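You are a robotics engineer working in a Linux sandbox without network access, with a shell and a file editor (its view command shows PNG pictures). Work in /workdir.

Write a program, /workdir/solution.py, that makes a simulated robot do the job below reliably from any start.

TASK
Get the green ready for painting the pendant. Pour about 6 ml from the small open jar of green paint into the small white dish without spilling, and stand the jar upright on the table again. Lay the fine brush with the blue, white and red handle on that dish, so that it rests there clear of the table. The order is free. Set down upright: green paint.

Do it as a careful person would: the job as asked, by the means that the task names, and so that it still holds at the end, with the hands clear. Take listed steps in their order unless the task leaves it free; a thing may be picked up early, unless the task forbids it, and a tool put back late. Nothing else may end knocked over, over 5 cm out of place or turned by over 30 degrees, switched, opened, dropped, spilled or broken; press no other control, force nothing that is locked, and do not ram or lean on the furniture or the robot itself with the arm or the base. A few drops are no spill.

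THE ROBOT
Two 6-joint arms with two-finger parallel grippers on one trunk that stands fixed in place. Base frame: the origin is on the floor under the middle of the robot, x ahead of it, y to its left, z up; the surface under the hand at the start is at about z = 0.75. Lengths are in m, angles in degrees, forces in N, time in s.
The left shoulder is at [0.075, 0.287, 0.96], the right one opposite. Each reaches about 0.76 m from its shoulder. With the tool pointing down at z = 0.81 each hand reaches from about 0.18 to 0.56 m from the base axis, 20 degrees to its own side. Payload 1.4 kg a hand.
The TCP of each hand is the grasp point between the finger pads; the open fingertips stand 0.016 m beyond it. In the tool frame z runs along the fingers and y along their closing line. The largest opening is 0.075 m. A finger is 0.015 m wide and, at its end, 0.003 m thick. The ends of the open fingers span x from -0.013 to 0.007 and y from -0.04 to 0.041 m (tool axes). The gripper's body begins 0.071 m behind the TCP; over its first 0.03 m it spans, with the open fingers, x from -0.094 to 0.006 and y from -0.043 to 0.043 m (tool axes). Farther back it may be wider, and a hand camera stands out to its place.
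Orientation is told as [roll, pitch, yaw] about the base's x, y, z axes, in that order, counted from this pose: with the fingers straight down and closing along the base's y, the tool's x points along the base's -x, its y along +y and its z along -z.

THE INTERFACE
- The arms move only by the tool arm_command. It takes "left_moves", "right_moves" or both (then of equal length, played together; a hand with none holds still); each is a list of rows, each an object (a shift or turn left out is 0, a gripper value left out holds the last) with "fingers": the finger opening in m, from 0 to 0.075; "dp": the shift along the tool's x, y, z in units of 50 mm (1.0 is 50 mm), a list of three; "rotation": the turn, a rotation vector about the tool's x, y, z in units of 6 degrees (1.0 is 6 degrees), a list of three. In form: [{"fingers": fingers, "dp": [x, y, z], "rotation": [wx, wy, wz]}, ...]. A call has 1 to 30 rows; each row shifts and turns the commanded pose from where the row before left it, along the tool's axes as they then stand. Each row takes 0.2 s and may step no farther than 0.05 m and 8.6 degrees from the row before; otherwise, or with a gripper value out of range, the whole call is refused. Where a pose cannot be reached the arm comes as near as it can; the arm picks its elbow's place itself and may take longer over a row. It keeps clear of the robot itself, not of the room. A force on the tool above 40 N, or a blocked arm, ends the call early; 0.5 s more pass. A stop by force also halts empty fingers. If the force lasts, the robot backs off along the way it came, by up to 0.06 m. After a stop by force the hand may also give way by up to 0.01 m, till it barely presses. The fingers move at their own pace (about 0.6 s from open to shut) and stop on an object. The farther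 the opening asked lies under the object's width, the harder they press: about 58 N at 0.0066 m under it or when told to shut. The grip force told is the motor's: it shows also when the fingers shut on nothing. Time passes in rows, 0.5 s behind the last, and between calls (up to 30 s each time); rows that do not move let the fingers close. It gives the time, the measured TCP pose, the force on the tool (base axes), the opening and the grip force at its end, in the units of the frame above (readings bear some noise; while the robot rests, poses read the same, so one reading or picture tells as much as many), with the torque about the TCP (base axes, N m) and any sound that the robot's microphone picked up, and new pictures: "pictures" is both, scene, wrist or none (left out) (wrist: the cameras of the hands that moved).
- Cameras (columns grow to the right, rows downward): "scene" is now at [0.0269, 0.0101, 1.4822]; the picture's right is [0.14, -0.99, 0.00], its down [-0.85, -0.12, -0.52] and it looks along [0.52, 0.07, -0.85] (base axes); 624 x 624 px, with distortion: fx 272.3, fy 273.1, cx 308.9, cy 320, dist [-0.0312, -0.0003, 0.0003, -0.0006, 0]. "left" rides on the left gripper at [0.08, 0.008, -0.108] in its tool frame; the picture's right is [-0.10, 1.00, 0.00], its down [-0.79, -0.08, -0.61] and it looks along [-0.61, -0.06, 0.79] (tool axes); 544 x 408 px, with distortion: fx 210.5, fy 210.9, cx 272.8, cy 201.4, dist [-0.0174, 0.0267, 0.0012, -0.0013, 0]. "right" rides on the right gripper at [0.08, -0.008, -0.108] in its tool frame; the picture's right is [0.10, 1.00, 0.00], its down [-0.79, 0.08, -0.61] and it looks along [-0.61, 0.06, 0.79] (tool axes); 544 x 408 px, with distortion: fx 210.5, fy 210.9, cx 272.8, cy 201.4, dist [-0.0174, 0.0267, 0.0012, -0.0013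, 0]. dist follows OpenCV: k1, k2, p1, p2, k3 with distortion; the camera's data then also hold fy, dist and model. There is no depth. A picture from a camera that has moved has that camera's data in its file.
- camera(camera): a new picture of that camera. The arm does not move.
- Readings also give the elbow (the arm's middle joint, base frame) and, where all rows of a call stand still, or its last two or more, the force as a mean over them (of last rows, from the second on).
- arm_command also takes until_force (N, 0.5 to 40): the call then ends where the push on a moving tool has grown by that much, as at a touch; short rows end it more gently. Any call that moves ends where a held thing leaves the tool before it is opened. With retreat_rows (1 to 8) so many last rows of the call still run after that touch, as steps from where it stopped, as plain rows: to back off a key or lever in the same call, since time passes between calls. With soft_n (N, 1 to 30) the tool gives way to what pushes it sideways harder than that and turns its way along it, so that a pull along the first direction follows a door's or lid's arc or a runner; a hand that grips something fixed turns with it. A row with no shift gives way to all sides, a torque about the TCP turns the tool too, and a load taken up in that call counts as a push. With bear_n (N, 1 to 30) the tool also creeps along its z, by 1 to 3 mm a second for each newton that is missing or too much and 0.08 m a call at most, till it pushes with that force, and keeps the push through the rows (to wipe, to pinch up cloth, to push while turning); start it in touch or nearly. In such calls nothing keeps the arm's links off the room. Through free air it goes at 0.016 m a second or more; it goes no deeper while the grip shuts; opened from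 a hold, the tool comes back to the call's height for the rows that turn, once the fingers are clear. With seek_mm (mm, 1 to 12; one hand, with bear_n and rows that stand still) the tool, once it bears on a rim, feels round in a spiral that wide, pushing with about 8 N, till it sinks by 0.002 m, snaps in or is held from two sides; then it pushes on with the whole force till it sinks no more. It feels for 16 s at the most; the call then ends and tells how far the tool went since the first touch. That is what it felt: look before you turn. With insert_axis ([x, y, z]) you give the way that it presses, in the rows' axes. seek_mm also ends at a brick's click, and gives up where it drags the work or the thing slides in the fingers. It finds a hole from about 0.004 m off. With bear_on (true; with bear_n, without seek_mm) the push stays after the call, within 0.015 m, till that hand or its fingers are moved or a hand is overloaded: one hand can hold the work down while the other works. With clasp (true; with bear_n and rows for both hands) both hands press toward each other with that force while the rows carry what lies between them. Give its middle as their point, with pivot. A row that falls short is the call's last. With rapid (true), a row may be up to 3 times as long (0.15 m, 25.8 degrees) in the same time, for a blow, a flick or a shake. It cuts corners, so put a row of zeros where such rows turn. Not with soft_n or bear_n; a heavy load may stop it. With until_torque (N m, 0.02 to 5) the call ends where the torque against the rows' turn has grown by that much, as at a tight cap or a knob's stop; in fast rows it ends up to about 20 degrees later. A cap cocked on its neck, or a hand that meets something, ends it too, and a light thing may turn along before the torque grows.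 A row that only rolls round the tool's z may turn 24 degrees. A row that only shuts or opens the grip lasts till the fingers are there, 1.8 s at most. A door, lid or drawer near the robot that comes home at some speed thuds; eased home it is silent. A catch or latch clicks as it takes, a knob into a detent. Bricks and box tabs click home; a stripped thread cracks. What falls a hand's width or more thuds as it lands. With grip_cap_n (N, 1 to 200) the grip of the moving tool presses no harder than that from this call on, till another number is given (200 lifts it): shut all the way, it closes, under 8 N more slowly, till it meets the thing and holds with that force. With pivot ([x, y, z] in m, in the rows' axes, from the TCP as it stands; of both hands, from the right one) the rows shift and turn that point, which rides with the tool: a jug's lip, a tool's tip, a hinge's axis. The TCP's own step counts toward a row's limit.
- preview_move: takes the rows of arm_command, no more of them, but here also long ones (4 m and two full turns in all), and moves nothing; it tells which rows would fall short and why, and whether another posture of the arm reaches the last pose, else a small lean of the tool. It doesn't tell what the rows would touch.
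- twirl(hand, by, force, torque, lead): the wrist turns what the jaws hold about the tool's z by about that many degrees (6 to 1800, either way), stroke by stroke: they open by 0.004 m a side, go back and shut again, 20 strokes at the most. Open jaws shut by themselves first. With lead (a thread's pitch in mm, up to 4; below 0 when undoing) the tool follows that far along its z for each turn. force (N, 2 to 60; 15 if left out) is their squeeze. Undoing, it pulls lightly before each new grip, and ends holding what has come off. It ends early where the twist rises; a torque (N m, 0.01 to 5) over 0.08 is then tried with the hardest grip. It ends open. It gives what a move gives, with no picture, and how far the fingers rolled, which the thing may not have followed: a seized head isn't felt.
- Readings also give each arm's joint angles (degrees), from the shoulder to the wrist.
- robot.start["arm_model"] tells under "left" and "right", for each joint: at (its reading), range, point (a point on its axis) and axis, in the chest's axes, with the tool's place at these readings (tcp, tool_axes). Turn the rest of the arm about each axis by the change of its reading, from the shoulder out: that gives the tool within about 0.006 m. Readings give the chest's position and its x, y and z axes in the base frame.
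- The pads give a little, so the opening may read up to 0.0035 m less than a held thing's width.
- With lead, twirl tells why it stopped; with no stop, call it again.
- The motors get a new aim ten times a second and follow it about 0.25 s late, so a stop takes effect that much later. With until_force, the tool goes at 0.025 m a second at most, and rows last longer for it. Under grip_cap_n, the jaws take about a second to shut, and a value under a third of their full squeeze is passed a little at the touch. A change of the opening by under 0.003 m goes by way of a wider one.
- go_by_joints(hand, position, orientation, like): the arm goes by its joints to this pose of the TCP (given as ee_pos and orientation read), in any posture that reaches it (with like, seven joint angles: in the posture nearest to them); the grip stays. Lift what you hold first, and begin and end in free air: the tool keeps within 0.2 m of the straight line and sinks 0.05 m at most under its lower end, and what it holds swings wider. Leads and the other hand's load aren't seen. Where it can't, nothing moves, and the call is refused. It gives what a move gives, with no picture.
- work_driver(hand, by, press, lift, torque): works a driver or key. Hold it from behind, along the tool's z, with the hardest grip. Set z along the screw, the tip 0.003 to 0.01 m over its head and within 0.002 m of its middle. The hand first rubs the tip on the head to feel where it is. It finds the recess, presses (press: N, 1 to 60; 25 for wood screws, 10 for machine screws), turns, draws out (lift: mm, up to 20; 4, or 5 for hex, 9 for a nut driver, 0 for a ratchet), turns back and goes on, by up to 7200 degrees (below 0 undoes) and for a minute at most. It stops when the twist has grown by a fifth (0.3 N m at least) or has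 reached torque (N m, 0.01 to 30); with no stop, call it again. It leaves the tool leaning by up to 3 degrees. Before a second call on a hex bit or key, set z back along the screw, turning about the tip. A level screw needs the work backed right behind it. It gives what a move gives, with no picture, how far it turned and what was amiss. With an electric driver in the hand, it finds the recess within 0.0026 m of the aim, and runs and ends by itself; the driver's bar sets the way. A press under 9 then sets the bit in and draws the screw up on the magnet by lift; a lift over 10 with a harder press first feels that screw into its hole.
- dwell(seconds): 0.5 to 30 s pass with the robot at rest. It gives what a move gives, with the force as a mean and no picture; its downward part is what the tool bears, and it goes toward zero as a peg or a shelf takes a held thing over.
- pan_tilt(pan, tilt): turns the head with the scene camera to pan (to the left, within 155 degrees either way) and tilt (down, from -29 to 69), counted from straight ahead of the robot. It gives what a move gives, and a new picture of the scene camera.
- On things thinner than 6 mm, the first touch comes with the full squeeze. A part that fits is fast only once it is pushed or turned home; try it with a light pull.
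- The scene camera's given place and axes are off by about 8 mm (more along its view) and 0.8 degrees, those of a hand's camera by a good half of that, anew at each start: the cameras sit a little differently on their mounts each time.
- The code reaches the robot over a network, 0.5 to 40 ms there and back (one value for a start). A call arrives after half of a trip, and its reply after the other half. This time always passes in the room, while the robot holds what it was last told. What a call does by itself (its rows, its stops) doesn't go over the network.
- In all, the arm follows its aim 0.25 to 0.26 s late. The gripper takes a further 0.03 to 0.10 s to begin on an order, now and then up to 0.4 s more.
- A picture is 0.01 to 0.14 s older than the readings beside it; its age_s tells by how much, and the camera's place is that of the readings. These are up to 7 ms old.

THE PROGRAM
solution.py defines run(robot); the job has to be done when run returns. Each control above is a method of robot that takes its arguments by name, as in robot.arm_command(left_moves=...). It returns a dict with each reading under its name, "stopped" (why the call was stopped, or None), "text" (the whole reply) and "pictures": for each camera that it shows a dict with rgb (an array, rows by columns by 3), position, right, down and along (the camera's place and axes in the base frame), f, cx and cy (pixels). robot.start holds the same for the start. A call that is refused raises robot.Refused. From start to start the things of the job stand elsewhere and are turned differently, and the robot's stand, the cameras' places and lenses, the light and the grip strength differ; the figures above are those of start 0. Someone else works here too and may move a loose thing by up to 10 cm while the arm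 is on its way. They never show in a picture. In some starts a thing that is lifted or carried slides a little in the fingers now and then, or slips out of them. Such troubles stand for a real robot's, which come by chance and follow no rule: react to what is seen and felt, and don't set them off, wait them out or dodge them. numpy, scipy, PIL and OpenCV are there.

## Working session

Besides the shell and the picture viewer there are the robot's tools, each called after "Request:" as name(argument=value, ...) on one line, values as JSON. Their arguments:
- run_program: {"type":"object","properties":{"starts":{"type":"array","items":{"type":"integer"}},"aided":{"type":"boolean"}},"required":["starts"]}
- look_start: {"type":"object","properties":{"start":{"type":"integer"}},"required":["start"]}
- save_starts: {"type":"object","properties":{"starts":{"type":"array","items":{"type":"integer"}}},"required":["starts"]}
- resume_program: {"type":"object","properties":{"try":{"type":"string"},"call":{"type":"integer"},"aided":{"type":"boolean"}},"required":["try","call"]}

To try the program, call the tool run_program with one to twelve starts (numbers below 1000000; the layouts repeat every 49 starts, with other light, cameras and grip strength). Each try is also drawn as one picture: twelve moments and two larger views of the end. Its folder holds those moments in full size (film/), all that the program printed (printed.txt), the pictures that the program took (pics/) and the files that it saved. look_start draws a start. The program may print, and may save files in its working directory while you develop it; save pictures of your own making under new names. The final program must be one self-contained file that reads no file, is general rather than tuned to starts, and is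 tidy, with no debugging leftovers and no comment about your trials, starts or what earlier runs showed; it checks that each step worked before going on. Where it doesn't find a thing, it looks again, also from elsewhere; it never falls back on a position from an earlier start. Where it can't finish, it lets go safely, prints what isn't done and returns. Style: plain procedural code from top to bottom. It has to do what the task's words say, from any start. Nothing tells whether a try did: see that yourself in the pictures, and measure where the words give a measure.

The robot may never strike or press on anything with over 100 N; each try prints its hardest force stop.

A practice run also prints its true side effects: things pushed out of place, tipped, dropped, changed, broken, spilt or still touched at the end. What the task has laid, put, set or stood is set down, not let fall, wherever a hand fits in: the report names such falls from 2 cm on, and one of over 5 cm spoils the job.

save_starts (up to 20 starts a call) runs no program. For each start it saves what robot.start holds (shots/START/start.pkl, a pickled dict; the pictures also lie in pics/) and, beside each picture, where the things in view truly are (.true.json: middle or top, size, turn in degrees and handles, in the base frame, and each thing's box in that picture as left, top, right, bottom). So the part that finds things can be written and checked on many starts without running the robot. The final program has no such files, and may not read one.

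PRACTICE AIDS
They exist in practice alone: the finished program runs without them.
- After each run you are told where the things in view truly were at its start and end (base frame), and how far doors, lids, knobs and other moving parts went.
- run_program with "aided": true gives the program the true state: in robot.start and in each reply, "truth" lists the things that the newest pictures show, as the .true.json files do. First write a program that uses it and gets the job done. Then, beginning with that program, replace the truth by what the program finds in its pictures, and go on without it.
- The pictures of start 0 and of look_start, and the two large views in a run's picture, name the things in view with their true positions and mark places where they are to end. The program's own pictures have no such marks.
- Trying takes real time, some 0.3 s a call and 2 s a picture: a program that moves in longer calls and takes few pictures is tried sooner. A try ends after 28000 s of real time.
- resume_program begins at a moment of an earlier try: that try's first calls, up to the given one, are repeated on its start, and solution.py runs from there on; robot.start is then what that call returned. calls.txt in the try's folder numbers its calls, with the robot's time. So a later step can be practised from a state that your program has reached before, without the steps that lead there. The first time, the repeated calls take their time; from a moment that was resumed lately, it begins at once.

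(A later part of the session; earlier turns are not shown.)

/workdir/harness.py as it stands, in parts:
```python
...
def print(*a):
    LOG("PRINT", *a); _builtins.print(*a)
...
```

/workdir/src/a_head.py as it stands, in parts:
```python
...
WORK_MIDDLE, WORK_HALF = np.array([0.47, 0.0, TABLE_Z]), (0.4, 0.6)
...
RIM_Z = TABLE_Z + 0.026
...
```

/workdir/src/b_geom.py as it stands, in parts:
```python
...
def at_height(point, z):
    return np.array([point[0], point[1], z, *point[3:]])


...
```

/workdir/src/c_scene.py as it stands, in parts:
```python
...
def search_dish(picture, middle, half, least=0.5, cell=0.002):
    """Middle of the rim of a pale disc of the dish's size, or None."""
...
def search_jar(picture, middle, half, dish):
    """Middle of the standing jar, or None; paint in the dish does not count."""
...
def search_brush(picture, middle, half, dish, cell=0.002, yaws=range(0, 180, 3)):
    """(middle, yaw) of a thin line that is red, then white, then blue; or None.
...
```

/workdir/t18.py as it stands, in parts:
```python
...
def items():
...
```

Request:
run_program(starts=[245,246,247,248,249,250,251,252,253,254,255,256], aided=false)

```text
start 245: the program ran to its end; ended at 162 s after 167 calls; force stops 0; side effects: none; picture: runs/056_start245/film.png
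truly, at the start (base frame, m): green paint jar middle [0.511, -0.175, 0.768], turned 130.0 degrees; mixing dish middle [0.468, 0.062, 0.763], turned -158.0 degrees; work table top [0.765, -0.05, 0.75], turned -90.0 degrees; fine paint brush middle [0.482, -0.114, 0.753], turned 180.0 degrees; flat paint brush middle [0.505, 0.285, 0.754], turned -98.0 degrees; resin brush middle [0.538, 0.285, 0.753], turned -94.0 degrees; half-painted pendant middle [0.55, -0.052, 0.751], turned -90.0 degrees; green paint jar lid middle [0.602, -0.147, 0.755], turned -90.0 degrees; wooden liner brush middle [0.515, -0.395, 0.753], turned 103.0 degrees; blue paint jar lid middle [0.625, -0.325, 0.785], turned -80.0 degrees
truly, at the end (base frame, m): green paint jar middle [0.515, -0.179, 0.768], turned 129.0 degrees; mixing dish middle [0.466, 0.061, 0.763], turned -165.0 degrees; work table top [0.765, -0.05, 0.75], turned -90.0 degrees; fine paint brush middle [0.457, 0.071, 0.778], turned 145.0 degrees; wooden liner brush middle [0.515, -0.395, 0.753], turned 103.0 degrees; pencil middle [0.48, 0.57, 0.754], turned -86.0 degrees; sponge middle [0.53, -0.55, 0.766]; yellow pendant middle [0.58, 0.51, 0.805], turned -90.0 degrees; banding wheel middle [0.58, 0.51, 0.798], turned to -0.0 degrees (shut 0.0, open 360.0); flat paint brush middle [0.505, 0.285, 0.754], turned -98.0 degrees; cotton bud middle [0.585, -0.41, 0.752], turned 70.0 degrees; banding wheel base middle [0.58, 0.51, 0.768], turned -90.0 degrees; resin brush middle [0.538, 0.285, 0.753], turned -94.0 degrees; cotton bud middle [0.608, -0.435, 0.752], turned 81.0 degrees; blue paint jar lid middle [0.625, -0.325, 0.785], turned -80.0 degrees; necklace middle [0.622, -0.512, 0.752], turned -90.0 degrees
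truly, parts that move: banding wheel turns from 0 (shut) to 360 (open) degrees: -0 at the start, -0 to -0 on the way, -0 at the end

start 246: the program ran to its end; ended at 221 s after 291 calls; force stops 0; side effects: none; picture: runs/056_start246/film.png
truly, at the start (base frame, m): green paint jar middle [0.684, -0.081, 0.768], turned -50.0 degrees; mixing dish middle [0.493, 0.167, 0.763], turned -3.0 degrees; work table top [0.765, 0.0, 0.75], turned -90.0 degrees; fine paint brush middle [0.336, -0.071, 0.753], turned -138.0 degrees; half-painted pendant middle [0.55, -0.002, 0.751], turned -90.0 degrees; flat paint brush middle [0.505, 0.335, 0.754], turned -98.0 degrees; green paint jar lid middle [0.602, -0.097, 0.755], turned -90.0 degrees; resin brush middle [0.538, 0.335, 0.753], turned -94.0 degrees; wooden liner brush middle [0.515, -0.345, 0.753], turned 103.0 degrees; blue paint jar lid middle [0.625, -0.275, 0.785], turned -80.0 degrees; blue paint jar middle [0.625, -0.275, 0.768], turned -80.0 degrees; cotton bud middle [0.585, -0.36, 0.752], turned 70.0 degrees
truly, at the end (base frame, m): green paint jar middle [0.622, 0.052, 0.768], turned -12.0 degrees; mixing dish middle [0.493, 0.167, 0.763], turned -3.0 degrees; work table top [0.765, 0.0, 0.75], turned -90.0 degrees; fine paint brush middle [0.497, 0.165, 0.778], turned -106.0 degrees; sponge middle [0.53, -0.5, 0.766]; wooden liner brush middle [0.515, -0.345, 0.753], turned 103.0 degrees; flat paint brush middle [0.505, 0.335, 0.754], turned -98.0 degrees; yellow pendant middle [0.58, 0.56, 0.805], turned -90.0 degrees; banding wheel middle [0.58, 0.56, 0.798], turned to -0.0 degrees (shut 0.0, open 360.0); resin brush middle [0.538, 0.335, 0.753], turned -94.0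 degrees; pencil middle [0.48, 0.62, 0.754], turned -86.0 degrees; cotton bud middle [0.585, -0.36, 0.752], turned 70.0 degrees; banding wheel base middle [0.58, 0.56, 0.768], turned -90.0 degrees; cotton bud middle [0.608, -0.385, 0.752], turned 81.0 degrees; necklace middle [0.622, -0.462, 0.752], turned -90.0 degrees; blue paint jar lid middle [0.625, -0.275, 0.785], turned -80.0 degrees
truly, parts that move: banding wheel turns from 0 (shut) to 360 (open) degrees: -0 at the start, -0 to -0 on the way, -0 at the end

start 247: the program ran to its end; ended at 190 s after 194 calls; force stops 0; side effects: none; picture: runs/056_start247/film.png
truly, at the start (base frame, m): green paint jar middle [0.434, -0.13, 0.768], turned 75.0 degrees; mixing dish middle [0.409, 0.089, 0.763], turned -111.0 degrees; work table top [0.715, 0.0, 0.75], turned -90.0 degrees; fine paint brush middle [0.263, -0.183, 0.753], turned -51.0 degrees; flat paint brush middle [0.455, 0.335, 0.754], turned -98.0 degrees; half-painted pendant middle [0.5, -0.001, 0.751], turned -90.0 degrees; resin brush middle [0.488, 0.335, 0.753], turned -94.0 degrees; wooden liner brush middle [0.465, -0.345, 0.753], turned 103.0 degrees; green paint jar lid middle [0.552, -0.097, 0.755], turned -90.0 degrees; blue paint jar lid middle [0.575, -0.275, 0.785], turned -80.0 degrees; blue paint jar middle [0.575, -0.275, 0.768], turned -80.0 degrees; cotton bud middle [0.535, -0.36, 0.752], turned 70.0 degrees; cotton bud middle [0.558, -0.385, 0.752], turned 81.0 degrees
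truly, at the end (base frame, m): green paint jar middle [0.435, -0.133, 0.768], turned 75.0 degrees; mixing dish middle [0.409, 0.089, 0.763], turned -111.0 degrees; work table top [0.715, 0.0, 0.75], turned -90.0 degrees; fine paint brush middle [0.412, 0.093, 0.778], turned -33.0 degrees; sponge middle [0.48, -0.5, 0.766]; wooden liner brush middle [0.465, -0.345, 0.753], turned 103.0 degrees; flat paint brush middle [0.455, 0.335, 0.754], turned -98.0 degrees; yellow pendant middle [0.53, 0.56, 0.805], turned -90.0 degrees; banding wheel middle [0.53, 0.56, 0.798], turned to -0.0 degrees (shut 0.0, open 360.0); resin brush middle [0.488, 0.335, 0.753], turned -94.0 degrees; pencil middle [0.43, 0.62, 0.754], turned -86.0 degrees; cotton bud middle [0.535, -0.36, 0.752], turned 70.0 degrees; banding wheel base middle [0.53, 0.56, 0.768], turned -90.0 degrees; cotton bud middle [0.558, -0.385, 0.752], turned 81.0 degrees; necklace middle [0.572, -0.462, 0.752], turned -90.0 degrees; blue paint jar lid middle [0.575, -0.275, 0.785], turned -80.0 degrees
truly, parts that move: banding wheel turns from 0 (shut) to 360 (open) degrees: -0 at the start, -0 to -0 on the way, -0 at the end
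Setback: the brush is not where it was expected

start 248: the program ran to its end; ended at 209 s after 280 calls; force stops 0; side effects: none; picture: runs/056_start248/film.png
truly, at the start (base frame, m): green paint jar middle [0.662, -0.027, 0.768], turned 26.0 degrees; mixing dish middle [0.522, 0.119, 0.763], turned -162.0 degrees; work table top [0.715, 0.0, 0.75], turned -90.0 degrees; fine paint brush middle [0.436, -0.137, 0.753], turned 2.0 degrees; flat paint brush middle [0.455, 0.335, 0.754], turned -98.0 degrees; half-painted pendant middle [0.5, -0.001, 0.751], turned -90.0 degrees; resin brush middle [0.488, 0.335, 0.753], turned -94.0 degrees; green paint jar lid middle [0.552, -0.097, 0.755], turned -90.0 degrees; wooden liner brush middle [0.465, -0.345, 0.753], turned 103.0 degrees; blue paint jar lid middle [0.575, -0.275, 0.785], turned -80.0 degrees; blue paint jar middle [0.575, -0.275, 0.768], turned -80.0 degrees; cotton bud middle [0.535, -0.36, 0.752], turned 70.0 degrees; red and white earring middle [0.647, -0.174, 0.751], turned 122.0 degrees; cotton bud middle [0.558, -0.385, 0.752], turned 81.0 degrees
truly, at the end (base frame, m): green paint jar middle [0.591, -0.006, 0.768], turned 37.0 degrees; mixing dish middle [0.52, 0.115, 0.763], turned -147.0 degrees; work table top [0.715, 0.0, 0.75], turned -90.0 degrees; fine paint brush middle [0.527, 0.113, 0.778], turned -38.0 degrees; flat paint brush middle [0.455, 0.335, 0.754], turned -98.0 degrees; yellow pendant middle [0.53, 0.56, 0.805], turned -90.0 degrees; banding wheel middle [0.53, 0.56, 0.798], turned to -0.0 degrees (shut 0.0, open 360.0); sponge middle [0.48, -0.5, 0.766]; resin brush middle [0.488, 0.335, 0.753], turned -94.0 degrees; wooden liner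 brush middle [0.465, -0.345, 0.753], turned 103.0 degrees; pencil middle [0.43, 0.62, 0.754], turned -86.0 degrees; banding wheel base middle [0.53, 0.56, 0.768], turned -90.0 degrees; cotton bud middle [0.535, -0.36, 0.752], turned 70.0 degrees; cotton bud middle [0.558, -0.385, 0.752], turned 81.0 degrees; necklace middle [0.572, -0.462, 0.752], turned -90.0 degrees; blue paint jar lid middle [0.575, -0.275, 0.785], turned -80.0 degrees
truly, parts that move: banding wheel turns from 0 (shut) to 360 (open) degrees: -0 at the start, -0 to -0 on the way, -0 at the end

start 249: the program ran to its end; ended at 162 s after 188 calls; force stops 0; side effects: none; picture: runs/056_start249/film.png
truly, at the start (base frame, m): green paint jar middle [0.576, -0.01, 0.768], turned -140.0 degrees; mixing dish middle [0.498, 0.121, 0.763], turned 148.0 degrees; work table top [0.715, 0.0, 0.75], turned -90.0 degrees; fine paint brush middle [0.437, -0.175, 0.753], turned 15.0 degrees; half-painted pendant middle [0.5, -0.001, 0.751], turned -90.0 degrees; green paint jar lid middle [0.552, -0.097, 0.755], turned -90.0 degrees; flat paint brush middle [0.455, 0.335, 0.754], turned -98.0 degrees; wooden liner brush middle [0.465, -0.345, 0.753], turned 103.0 degrees; resin brush middle [0.488, 0.335, 0.753], turned -94.0 degrees; blue paint jar lid middle [0.575, -0.275, 0.785], turned -80.0 degrees; blue paint jar middle [0.575, -0.275, 0.768], turned -80.0 degrees; cotton bud middle [0.535, -0.36, 0.752], turned 70.0 degrees; red and white earring middle [0.647, -0.174, 0.751], turned 122.0 degrees; cotton bud middle [0.558, -0.385, 0.752], turned 81.0 degrees; yellow paint jar lid middle [0.705, 0.128, 0.785], turned -68.0 degrees
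truly, at the end (base frame, m): green paint jar middle [0.58, -0.012, 0.768], turned -141.0 degrees; mixing dish middle [0.498, 0.119, 0.763], turned 154.0 degrees; work table top [0.715, 0.0, 0.75], turned -90.0 degrees; fine paint brush middle [0.496, 0.119, 0.778], turned -34.0 degrees; sponge middle [0.48, -0.5, 0.766]; flat paint brush middle [0.455, 0.335, 0.754], turned -98.0 degrees; yellow pendant middle [0.53, 0.56, 0.805], turned -90.0 degrees; wooden liner brush middle [0.465, -0.345, 0.753], turned 103.0 degrees; banding wheel middle [0.53, 0.56, 0.798], turned to -0.0 degrees (shut 0.0, open 360.0); resin brush middle [0.488, 0.335, 0.753], turned -94.0 degrees; pencil middle [0.43, 0.62, 0.754], turned -86.0 degrees; banding wheel base middle [0.53, 0.56, 0.768], turned -90.0 degrees; cotton bud middle [0.535, -0.36, 0.752], turned 70.0 degrees; cotton bud middle [0.558, -0.385, 0.752], turned 81.0 degrees; necklace middle [0.572, -0.462, 0.752], turned -90.0 degrees; blue paint jar lid middle [0.575, -0.275, 0.785], turned -80.0 degrees
truly, parts that move: banding wheel turns from 0 (shut) to 360 (open) degrees: -0 at the start, -0 to -0 on the way, -0 at the end

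start 250: the program ran to its end; ended at 199 s after 194 calls; force stops 0; side effects: none; picture: runs/056_start250/film.png
truly, at the start (base frame, m): green paint jar middle [0.622, 0.018, 0.768], turned 18.0 degrees; mixing dish middle [0.338, -0.053, 0.763], turned -172.0 degrees; work table top [0.715, 0.0, 0.75], turned -90.0 degrees; fine paint brush middle [0.469, -0.142, 0.753], turned -68.0 degrees; flat paint brush middle [0.455, 0.335, 0.754], turned -98.0 degrees; yellow pendant middle [0.53, 0.56, 0.805], turned -90.0 degrees; half-painted pendant middle [0.5, -0.001, 0.751], turned -90.0 degrees; resin brush middle [0.488, 0.335, 0.753], turned -94.0 degrees; wooden liner brush middle [0.465, -0.345, 0.753], turned 103.0 degrees; pencil middle [0.43, 0.62, 0.754], turned -86.0 degrees; banding wheel middle [0.53, 0.56, 0.798], turned to -0.0 degrees (shut 0.0, open 360.0); green paint jar lid middle [0.552, -0.097, 0.755], turned -90.0 degrees; blue paint jar lid middle [0.575, -0.275, 0.785], turned -80.0 degrees; banding wheel base middle [0.53, 0.56, 0.768], turned -90.0 degrees; blue paint jar middle [0.575, -0.275, 0.768], turned -80.0 degrees; red and white earring middle [0.647, -0.174, 0.751], turned 122.0 degrees
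truly, at the end (base frame, m): green paint jar middle [0.628, 0.024, 0.768], turned 20.0 degrees; mixing dish middle [0.338, -0.053, 0.763], turned -171.0 degrees; work table top [0.715, 0.0, 0.75], turned -90.0 degrees; fine paint brush middle [0.333, -0.05, 0.778], turned -51.0 degrees; sponge middle [0.48, -0.5, 0.766]; wooden liner brush middle [0.465, -0.345, 0.753], turned 103.0 degrees; yellow pendant middle [0.53, 0.56, 0.805], turned -90.0 degrees; flat paint brush middle [0.455, 0.335, 0.754], turned -98.0 degrees; banding wheel middle [0.53, 0.56, 0.798], turned to -0.0 degrees (shut 0.0, open 360.0); resin brush middle [0.488, 0.335, 0.753], turned -94.0 degrees; pencil middle [0.43, 0.62, 0.754], turned -86.0 degrees; cotton bud middle [0.535, -0.36, 0.752], turned 70.0 degrees; cotton bud middle [0.558, -0.385, 0.752], turned 81.0 degrees; banding wheel base middle [0.53, 0.56, 0.768], turned -90.0 degrees; necklace middle [0.572, -0.462, 0.752], turned -90.0 degrees; blue paint jar lid middle [0.575, -0.275, 0.785], turned -80.0 degrees
truly, parts that move: banding wheel turns from 0 (shut) to 360 (open) degrees: -0 at the start, -0 to -0 on the way, -0 at the end
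Setback: the brush is not where it was expected

start 251: the program ran to its end; ended at 172 s after 170 calls; force stops 0; side effects: none; picture: runs/056_start251/film.png
truly, at the start (base frame, m): green paint jar middle [0.586, 0.021, 0.768], turned -28.0 degrees; mixing dish middle [0.36, 0.186, 0.763], turned 68.0 degrees; work table top [0.665, 0.0, 0.75], turned -90.0 degrees; fine paint brush middle [0.298, -0.121, 0.753], turned 68.0 degrees; flat paint brush middle [0.405, 0.335, 0.754], turned -98.0 degrees; sponge middle [0.43, -0.5, 0.766]; wooden liner brush middle [0.415, -0.345, 0.753], turned 103.0 degrees; resin brush middle [0.438, 0.335, 0.753], turned -94.0 degrees; cotton bud middle [0.485, -0.36, 0.752], turned 70.0 degrees; cotton bud middle [0.508, -0.385, 0.752], turned 81.0 degrees; necklace middle [0.522, -0.462, 0.752], turned -90.0 degrees; blue paint jar lid middle [0.525, -0.275, 0.785], turned -80.0 degrees; blue paint jar middle [0.525, -0.275, 0.768], turned -80.0 degrees; water glass middle [0.6, -0.365, 0.787], turned -90.0 degrees; half-painted pendant middle [0.45, -0.001, 0.751], turned -90.0 degrees; yellow pendant middle [0.48, 0.56, 0.805], turned -90.0 degrees
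truly, at the end (base frame, m): green paint jar middle [0.595, 0.019, 0.768], turned -30.0 degrees; mixing dish middle [0.357, 0.185, 0.763], turned 60.0 degrees; work table top [0.665, 0.0, 0.75], turned -90.0 degrees; fine paint brush middle [0.357, 0.189, 0.778], turned 139.0 degrees; yellow pendant middle [0.48, 0.56, 0.805], turned -90.0 degrees; flat paint brush middle [0.405, 0.335, 0.754], turned -98.0 degrees; sponge middle [0.43, -0.5, 0.766]; banding wheel middle [0.48, 0.56, 0.798], turned to -0.0 degrees (shut 0.0, open 360.0); resin brush middle [0.438, 0.335, 0.753], turned -94.0 degrees; wooden liner brush middle [0.415, -0.345, 0.753], turned 103.0 degrees; banding wheel base middle [0.48, 0.56, 0.768], turned -90.0 degrees; cotton bud middle [0.485, -0.36, 0.752], turned 70.0 degrees; pencil middle [0.38, 0.62, 0.754], turned -86.0 degrees; cotton bud middle [0.508, -0.385, 0.752], turned 81.0 degrees; necklace middle [0.522, -0.462, 0.752], turned -90.0 degrees; blue paint jar lid middle [0.525, -0.275, 0.785], turned -80.0 degrees
truly, parts that move: banding wheel turns from 0 (shut) to 360 (open) degrees: -0 at the start, -0 to -0 on the way, -0 at the end

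start 252: the program ran to its end; ended at 171 s after 191 calls; force stops 0; side effects: none; picture: runs/056_start252/film.png
truly, at the start (base frame, m): green paint jar middle [0.518, -0.204, 0.768], turned 60.0 degrees; mixing dish middle [0.542, 0.057, 0.763], turned 160.0 degrees; work table top [0.765, -0.05, 0.75], turned -90.0 degrees; fine paint brush middle [0.336, -0.146, 0.753], turned 173.0 degrees; flat paint brush middle [0.505, 0.285, 0.754], turned -98.0 degrees; sponge middle [0.53, -0.55, 0.766]; resin brush middle [0.538, 0.285, 0.753], turned -94.0 degrees; half-painted pendant middle [0.55, -0.052, 0.751], turned -90.0 degrees; wooden liner brush middle [0.515, -0.395, 0.753], turned 103.0 degrees; cotton bud middle [0.585, -0.41, 0.752], turned 70.0 degrees; cotton bud middle [0.608, -0.435, 0.752], turned 81.0 degrees; necklace middle [0.622, -0.512, 0.752], turned -90.0 degrees
truly, at the end (base frame, m): green paint jar middle [0.523, -0.207, 0.768], turned 60.0 degrees; mixing dish middle [0.541, 0.056, 0.763], turned 153.0 degrees; work table top [0.765, -0.05, 0.75], turned -90.0 degrees; fine paint brush middle [0.538, 0.06, 0.778], turned 139.0 degrees; wooden liner brush middle [0.515, -0.395, 0.753], turned 103.0 degrees; pencil middle [0.48, 0.57, 0.754], turned -86.0 degrees; yellow pendant middle [0.58, 0.51, 0.805], turned -90.0 degrees; sponge middle [0.53, -0.55, 0.766]; banding wheel middle [0.58, 0.51, 0.798], turned to -0.0 degrees (shut 0.0, open 360.0); flat paint brush middle [0.505, 0.285, 0.754], turned -98.0 degrees; banding wheel base middle [0.58, 0.51, 0.768], turned -90.0 degrees; cotton bud middle [0.585, -0.41, 0.752], turned 70.0 degrees; resin brush middle [0.538, 0.285, 0.753], turned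 -94.0 degrees; cotton bud middle [0.608, -0.435, 0.752], turned 81.0 degrees; blue paint jar lid middle [0.625, -0.325, 0.785], turned -80.0 degrees; necklace middle [0.622, -0.512, 0.752], turned -90.0 degrees
truly, parts that move: banding wheel turns from 0 (shut) to 360 (open) degrees: -0 at the start, -0 to -0 on the way, -0 at the end

start 253: the program ran to its end; ended at 244 s after 262 calls; force stops 0; side effects: none; picture: runs/056_start253/film.png
truly, at the start (base frame, m): green paint jar middle [0.712, 0.004, 0.768], turned 97.0 degrees; mixing dish middle [0.294, 0.132, 0.763], turned -111.0 degrees; work table top [0.765, 0.05, 0.75], turned -90.0 degrees; fine paint brush middle [0.268, -0.078, 0.753], turned 91.0 degrees; sponge middle [0.53, -0.45, 0.766]; flat paint brush middle [0.505, 0.385, 0.754], turned -98.0 degrees; wooden liner brush middle [0.515, -0.295, 0.753], turned 103.0 degrees; resin brush middle [0.538, 0.385, 0.753], turned -94.0 degrees; half-painted pendant middle [0.55, 0.048, 0.751], turned -90.0 degrees; cotton bud middle [0.585, -0.31, 0.752], turned 70.0 degrees; cotton bud middle [0.608, -0.335, 0.752], turned 81.0 degrees; necklace middle [0.622, -0.412, 0.752], turned -90.0 degrees; blue paint jar lid middle [0.625, -0.225, 0.785], turned -80.0 degrees
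truly, at the end (base frame, m): green paint jar middle [0.636, 0.08, 0.768], turned 114.0 degrees; mixing dish middle [0.294, 0.132, 0.763], turned -111.0 degrees; work table top [0.765, 0.05, 0.75], turned -90.0 degrees; fine paint brush middle [0.298, 0.136, 0.778], turned 151.0 degrees; flat paint brush middle [0.505, 0.385, 0.754], turned -98.0 degrees; sponge middle [0.53, -0.45, 0.766]; resin brush middle [0.538, 0.385, 0.753], turned -94.0 degrees; wooden liner brush middle [0.515, -0.295, 0.753], turned 103.0 degrees; yellow pendant middle [0.58, 0.61, 0.805], turned -90.0 degrees; banding wheel middle [0.58, 0.61, 0.798], turned to -0.0 degrees (shut 0.0, open 360.0); cotton bud middle [0.585, -0.31, 0.752], turned 70.0 degrees; pencil middle [0.48, 0.67, 0.754], turned -86.0 degrees; necklace middle [0.622, -0.412, 0.752], turned -90.0 degrees; cotton bud middle [0.608, -0.335, 0.752], turned 81.0 degrees; banding wheel base middle [0.58, 0.61, 0.768], turned -90.0 degrees; blue paint jar lid middle [0.625, -0.225, 0.785], turned -80.0 degrees
truly, parts that move: banding wheel turns from 0 (shut) to 360 (open) degrees: -0 at the start, -0 to -0 on the way, -0 at the end
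Setback: the brush is not where it was expected

start 254: the program ran to its end; ended at 180 s after 203 calls; force stops 0; side effects: none; picture: runs/056_start254/film.png
truly, at the start (base frame, m): green paint jar middle [0.679, -0.05, 0.768], turned 110.0 degrees; mixing dish middle [0.379, 0.143, 0.763], turned 48.0 degrees; work table top [0.715, 0.05, 0.75], turned -90.0 degrees; fine paint brush middle [0.285, -0.188, 0.753], turned 137.0 degrees; half-painted pendant middle [0.5, 0.049, 0.751], turned -90.0 degrees; wooden liner brush middle [0.465, -0.295, 0.753], turned 103.0 degrees; blue paint jar lid middle [0.575, -0.225, 0.785], turned -80.0 degrees; green paint jar lid middle [0.552, -0.047, 0.755], turned -90.0 degrees; flat paint brush middle [0.455, 0.385, 0.754], turned -98.0 degrees; blue paint jar middle [0.575, -0.225, 0.768], turned -80.0 degrees; resin brush middle [0.488, 0.385, 0.753], turned -94.0 degrees; cotton bud middle [0.535, -0.31, 0.752], turned 70.0 degrees; cotton bud middle [0.558, -0.335, 0.752], turned 81.0 degrees; red and white earring middle [0.647, -0.124, 0.751], turned 122.0 degrees; sponge middle [0.48, -0.45, 0.766]
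truly, at the end (base frame, m): green paint jar middle [0.682, -0.041, 0.768], turned 112.0 degrees; mixing dish middle [0.379, 0.143, 0.763], turned 48.0 degrees; work table top [0.715, 0.05, 0.75], turned -90.0 degrees; fine paint brush middle [0.374, 0.14, 0.778], turned 155.0 degrees; flat paint brush middle [0.455, 0.385, 0.754], turned -98.0 degrees; sponge middle [0.48, -0.45, 0.766]; resin brush middle [0.488, 0.385, 0.753], turned -94.0 degrees; yellow pendant middle [0.53, 0.61, 0.805], turned -90.0 degrees; wooden liner brush middle [0.465, -0.295, 0.753], turned 103.0 degrees; banding wheel middle [0.53, 0.61, 0.798], turned to -0.0 degrees (shut 0.0, open 360.0); necklace middle [0.572, -0.412, 0.752], turned -90.0 degrees; cotton bud middle [0.535, -0.31, 0.752], turned 70.0 degrees; pencil middle [0.43, 0.67, 0.754], turned -86.0 degrees; banding wheel base middle [0.53, 0.61, 0.768], turned -90.0 degrees; cotton bud middle [0.558, -0.335, 0.752], turned 81.0 degrees; blue paint jar lid middle [0.575, -0.225, 0.785], turned -80.0 degrees
truly, parts that move: banding wheel turns from 0 (shut) to 360 (open) degrees: -0 at the start, -0 to -0 on the way, -0 at the end; curing lamp drawer slides from 0 (shut) to 100 (open) mm: 0 at the start, 0 to 0 on the way, 0 at the end

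start 255: the program ran to its end; ended at 161 s after 153 calls; force stops 0; side effects: none; picture: runs/056_start255/film.png
truly, at the start (base frame, m): green paint jar middle [0.603, 0.02, 0.768], turned 57.0 degrees; mixing dish middle [0.438, 0.088, 0.763], turned -9.0 degrees; work table top [0.765, -0.05, 0.75], turned -90.0 degrees; fine paint brush middle [0.45, -0.156, 0.753], turned 142.0 degrees; half-painted pendant middle [0.55, -0.051, 0.751], turned -90.0 degrees; flat paint brush middle [0.505, 0.285, 0.754], turned -98.0 degrees; resin brush middle [0.538, 0.285, 0.753], turned -94.0 degrees; green paint jar lid middle [0.602, -0.147, 0.755], turned -90.0 degrees; wooden liner brush middle [0.515, -0.395, 0.753], turned 103.0 degrees; blue paint jar lid middle [0.625, -0.325, 0.785], turned -80.0 degrees; blue paint jar middle [0.625, -0.325, 0.768], turned -80.0 degrees
truly, at the end (base frame, m): green paint jar middle [0.609, 0.017, 0.768], turned 56.0 degrees; mixing dish middle [0.438, 0.087, 0.763], turned -7.0 degrees; work table top [0.765, -0.05, 0.75], turned -90.0 degrees; fine paint brush middle [0.434, 0.091, 0.778], turned 144.0 degrees; yellow pendant middle [0.58, 0.51, 0.805], turned -90.0 degrees; pencil middle [0.48, 0.57, 0.754], turned -86.0 degrees; wooden liner brush middle [0.515, -0.395, 0.753], turned 103.0 degrees; banding wheel middle [0.58, 0.51, 0.798], turned to -0.0 degrees (shut 0.0, open 360.0); flat paint brush middle [0.505, 0.285, 0.754], turned -98.0 degrees; sponge middle [0.53, -0.55, 0.766]; banding wheel base middle [0.58, 0.51, 0.768], turned -90.0 degrees; resin brush middle [0.538, 0.285, 0.753], turned -94.0 degrees; cotton bud middle [0.585, -0.41, 0.752], turned 70.0 degrees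; cotton bud middle [0.608, -0.435, 0.752], turned 81.0 degrees; blue paint jar lid middle [0.625, -0.325, 0.785], turned -80.0 degrees; necklace middle [0.622, -0.512, 0.752], turned -90.0 degrees
truly, parts that move: banding wheel turns from 0 (shut) to 360 (open) degrees: -0 at the start, -0 to -0 on the way, -0 at the end

start 256: the program ran to its end; ended at 184 s after 175 calls; force stops 0; side effects: none; picture: runs/056_start256/film.png
truly, at the start (base frame, m): green paint jar middle [0.443, -0.08, 0.768], turned -114.0 degrees; mixing dish middle [0.375, 0.074, 0.763], turned 171.0 degrees; work table top [0.715, 0.0, 0.75], turned -90.0 degrees; fine paint brush middle [0.351, -0.169, 0.753], turned -66.0 degrees; half-painted pendant middle [0.5, -0.001, 0.751], turned -90.0 degrees; sponge middle [0.48, -0.5, 0.766]; flat paint brush middle [0.455, 0.335, 0.754], turned -98.0 degrees; wooden liner brush middle [0.465, -0.345, 0.753], turned 103.0 degrees; resin brush middle [0.488, 0.335, 0.753], turned -94.0 degrees; cotton bud middle [0.535, -0.36, 0.752], turned 70.0 degrees; green paint jar lid middle [0.552, -0.097, 0.755], turned -90.0 degrees; cotton bud middle [0.558, -0.385, 0.752], turned 81.0 degrees; necklace middle [0.572, -0.462, 0.752], turned -90.0 degrees; blue paint jar lid middle [0.575, -0.275, 0.785], turned -80.0 degrees; yellow paint jar lid middle [0.705, 0.128, 0.785], turned -68.0 degrees; blue paint jar middle [0.575, -0.275, 0.768], turned -80.0 degrees
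truly, at the end (base frame, m): green paint jar middle [0.45, -0.08, 0.768], turned -114.0 degrees; mixing dish middle [0.375, 0.074, 0.763], turned 171.0 degrees; work table top [0.715, 0.0, 0.75], turned -90.0 degrees; fine paint brush middle [0.375, 0.078, 0.778], turned -38.0 degrees; sponge middle [0.48, -0.5, 0.766]; flat paint brush middle [0.455, 0.335, 0.754], turned -98.0 degrees; yellow pendant middle [0.53, 0.56, 0.805], turned -90.0 degrees; wooden liner brush middle [0.465, -0.345, 0.753], turned 103.0 degrees; banding wheel middle [0.53, 0.56, 0.798], turned to -0.0 degrees (shut 0.0, open 360.0); resin brush middle [0.488, 0.335, 0.753], turned -94.0 degrees; pencil middle [0.43, 0.62, 0.754], turned -86.0 degrees; banding wheel base middle [0.53, 0.56, 0.768], turned -90.0 degrees; cotton bud middle [0.535, -0.36, 0.752], turned 70.0 degrees; cotton bud middle [0.558, -0.385, 0.752], turned 81.0 degrees; necklace middle [0.572, -0.462, 0.752], turned -90.0 degrees; blue paint jar lid middle [0.575, -0.275, 0.785], turned -80.0 degrees
truly, parts that move: banding wheel turns from 0 (shut) to 360 (open) degrees: -0 at the start, -0 to -0 on the way, -0 at the end
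Setback: the brush is not where it was expected
```

```bash
cd /workdir && cat check.py && python check.py 056
```

```text
"""check.py NNN: pool picture after the last pour + last hand picture for each start of an unaided run"""
from dev import *
def P(f):
    d={k:(np.array(v) if isinstance(v,list) else v) for k,v in json.load(open(f[:-4]+'.json')).items()}
    d['rgb']=cv2.imread(f)[...,::-1].copy();return d
def dish_in(W,least=.3):
    c=W['position']+W['along']*(RIM_Z-W['position'][2])/min(W['along'][2],-.5)
    d=search_dish(W,at_height(c,RIM_Z),(.16,.16),least)
    return None if d is None else fit_dish(W,d)
def crop(W,d,h,text):
    im=np.clip(top_view(W,level_grid(d,(h,h),h/100))[:200,:200],0,255).astype(np.uint8).copy()
    cv2.putText(im,text,(2,12),0,0.45,(255,255,0));return im
ims=[]
for r in sorted(glob.glob(f'runs/{sys.argv[1]}_start*')):
    fs=[f for f in sorted(glob.glob(r+'/pics/*.png')) if 'scene' not in f];best=None
    for f in fs:
        W=P(f)
        if W['along'][2]>-.6 or W['position'][2]>1.05: continue
        x=dish_in(W)
        if x and x[1]>.45:
            a=paint_area(W,x[0])
            c=project(W,x[0])
            if a>500 and c[1]<150 and best is None: best=(a,W,x[0],f)
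    n=r.split('start')[1]
    if best: ims.append(crop(best[1],best[2],.06,f'{n}: {best[0]:.0f} mm2'));print(n,best[0],best[3][-13:],end=' | ')
    else: ims.append(np.zeros((200,200,3),np.uint8));print(n,'no pool found')
    print('dwells',open(r+'/calls.txt').read().count('dwell'))
    W=P(fs[-1]);x=dish_in(W,.1);ims.append(crop(W,x[0],.11,n+' end') if x else cv2.resize(W['rgb'],(200,200)))
tile(ims,6)
245 1359.5 /078_left.png | dwells 2
246 1299.0 /201_left.png | dwells 2
247 1376.5 /079_left.png | dwells 2
248 1348.0 /195_left.png | dwells 2
249 1397.25 /092_left.png | dwells 2
250 1406.0 082_right.png | dwells 2
251 1535.25 /082_left.png | dwells 2
252 1496.5 /101_left.png | dwells 2
253 1343.25 /165_left.png | dwells 2
254 1383.75 104_right.png | dwells 2
255 1469.0 /073_left.png | dwells 2
256 1481.0 /071_left.png | dwells 2
```

View /workdir/pics/m.png

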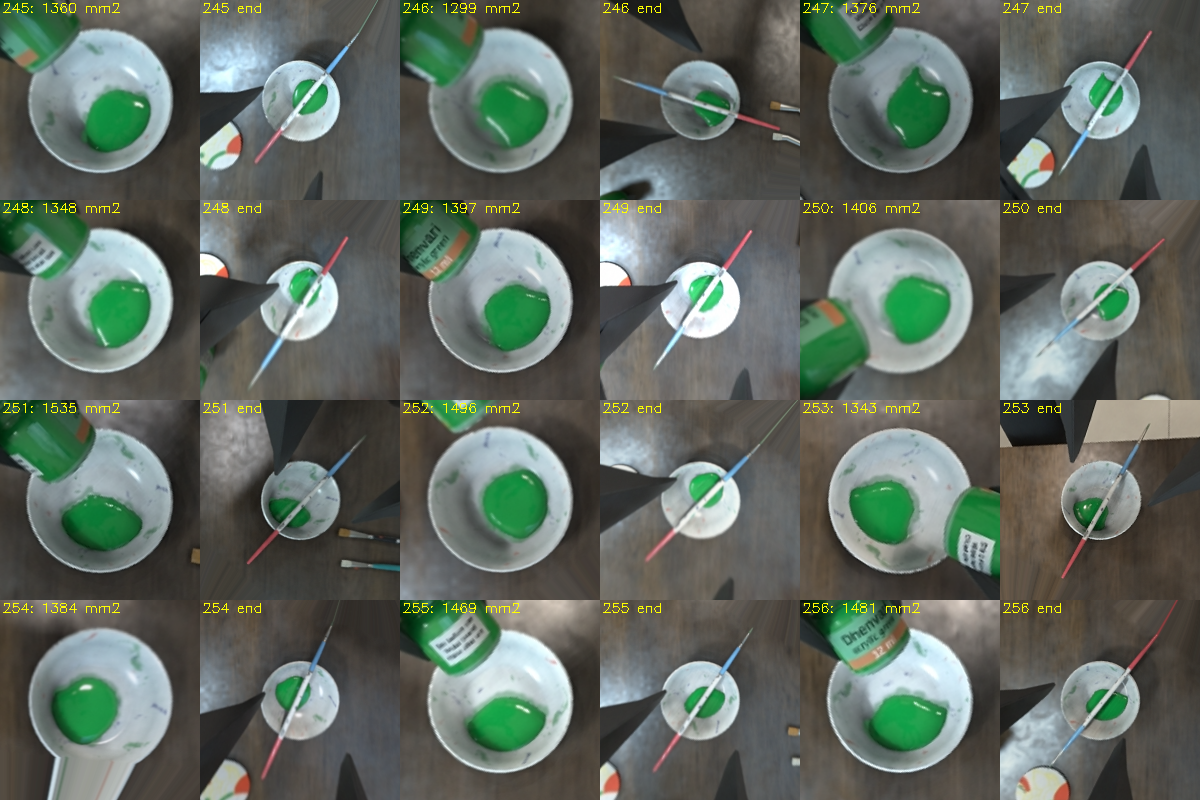

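```bash
cd /workdir && cat > setb.py <<'EOF'
"""setb.py run_dirs...: where the head camera saw brush and dish in each scene picture"""
from dev import *
def P(f):
    d={k:(np.array(v) if isinstance(v,list) else v) for k,v in json.load(open(f[:-4]+'.json')).items()}
    d['rgb']=cv2.imread(f)[...,::-1].copy();return d
for r in sys.argv[1:]:
    print(r)
    for f in sorted(glob.glob(r+'/pics/*scene.png')):
        W=P(f);d=search_dish(W,at_height(WORK_MIDDLE,RIM_Z),WORK_HALF)
        if d is None: print('  ',f[-13:],'no dish');continue
        b=search_brush(W,WORK_MIDDLE,WORK_HALF,d);j=search_jar(W,WORK_MIDDLE,WORK_HALF,d)
        print('  ',f[-13:],'dish',d[:2].round(3),'jar',None if j is None else j[:2].round(3),'brush',None if b is None else (b[0][:2].round(3),b[1]))
EOF
python setb.py runs/056_start247 runs/056_start250 runs/056_start253 runs/056_start256
```

```text
runs/056_start247
   000_scene.png dish [0.4 0.1] jar [ 0.4 -0.1] brush (array([ 0.3, -0.2]), 129)
   006_scene.png dish [0.4 0.1] jar [ 0.4 -0.1] brush (array([ 0.3, -0.2]), 129)
   108_scene.png dish [0.4 0.1] jar [ 0.4 -0.1] brush (array([ 0.3, -0.2]), 129)
   139_scene.png dish [0.4 0.1] jar [ 0.4 -0.1] brush (array([ 0.2, -0.3]), 132)
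runs/056_start250
   000_scene.png dish [ 0.3 -0.1] jar [0.6 0. ] brush None
   006_scene.png dish [ 0.3 -0.1] jar [0.6 0. ] brush (array([ 0.5, -0.1]), 111)
   118_scene.png dish [ 0.3 -0.1] jar [0.6 0. ] brush (array([ 0.5, -0.1]), 111)
   150_scene.png dish [ 0.3 -0.1] jar [0.6 0. ] brush (array([ 0.5, -0.1]), 111)
runs/056_start253
   000_scene.png dish [0.3 0.1] jar [0.7 0. ] brush (array([ 0.3, -0.1]), 90)
   006_scene.png dish [0.3 0.1] jar [0.7 0. ] brush (array([ 0.3, -0.1]), 90)
   091_scene.png dish [0.3 0.1] jar [0.6 0.1] brush (array([ 0.3, -0.1]), 90)
   197_scene.png dish [0.3 0.1] jar [0.6 0.1] brush (array([ 0.3, -0.1]), 90)
   230_scene.png dish [0.3 0.1] jar [0.6 0.1] brush (array([ 0.3, -0.2]), 90)
runs/056_start256
   000_scene.png dish [0.4 0.1] jar [ 0.4 -0.1] brush (array([ 0.3, -0.1]), 114)
   006_scene.png dish [0.4 0.1] jar [ 0.4 -0.1] brush (array([ 0.3, -0.1]), 114)
   099_scene.png dish [0.4 0.1] jar [ 0.4 -0.1] brush (array([ 0.3, -0.1]), 114)
   131_scene.png dish [0.4 0.1] jar [ 0.4 -0.1] brush (array([ 0.3, -0.2]), 117)
```

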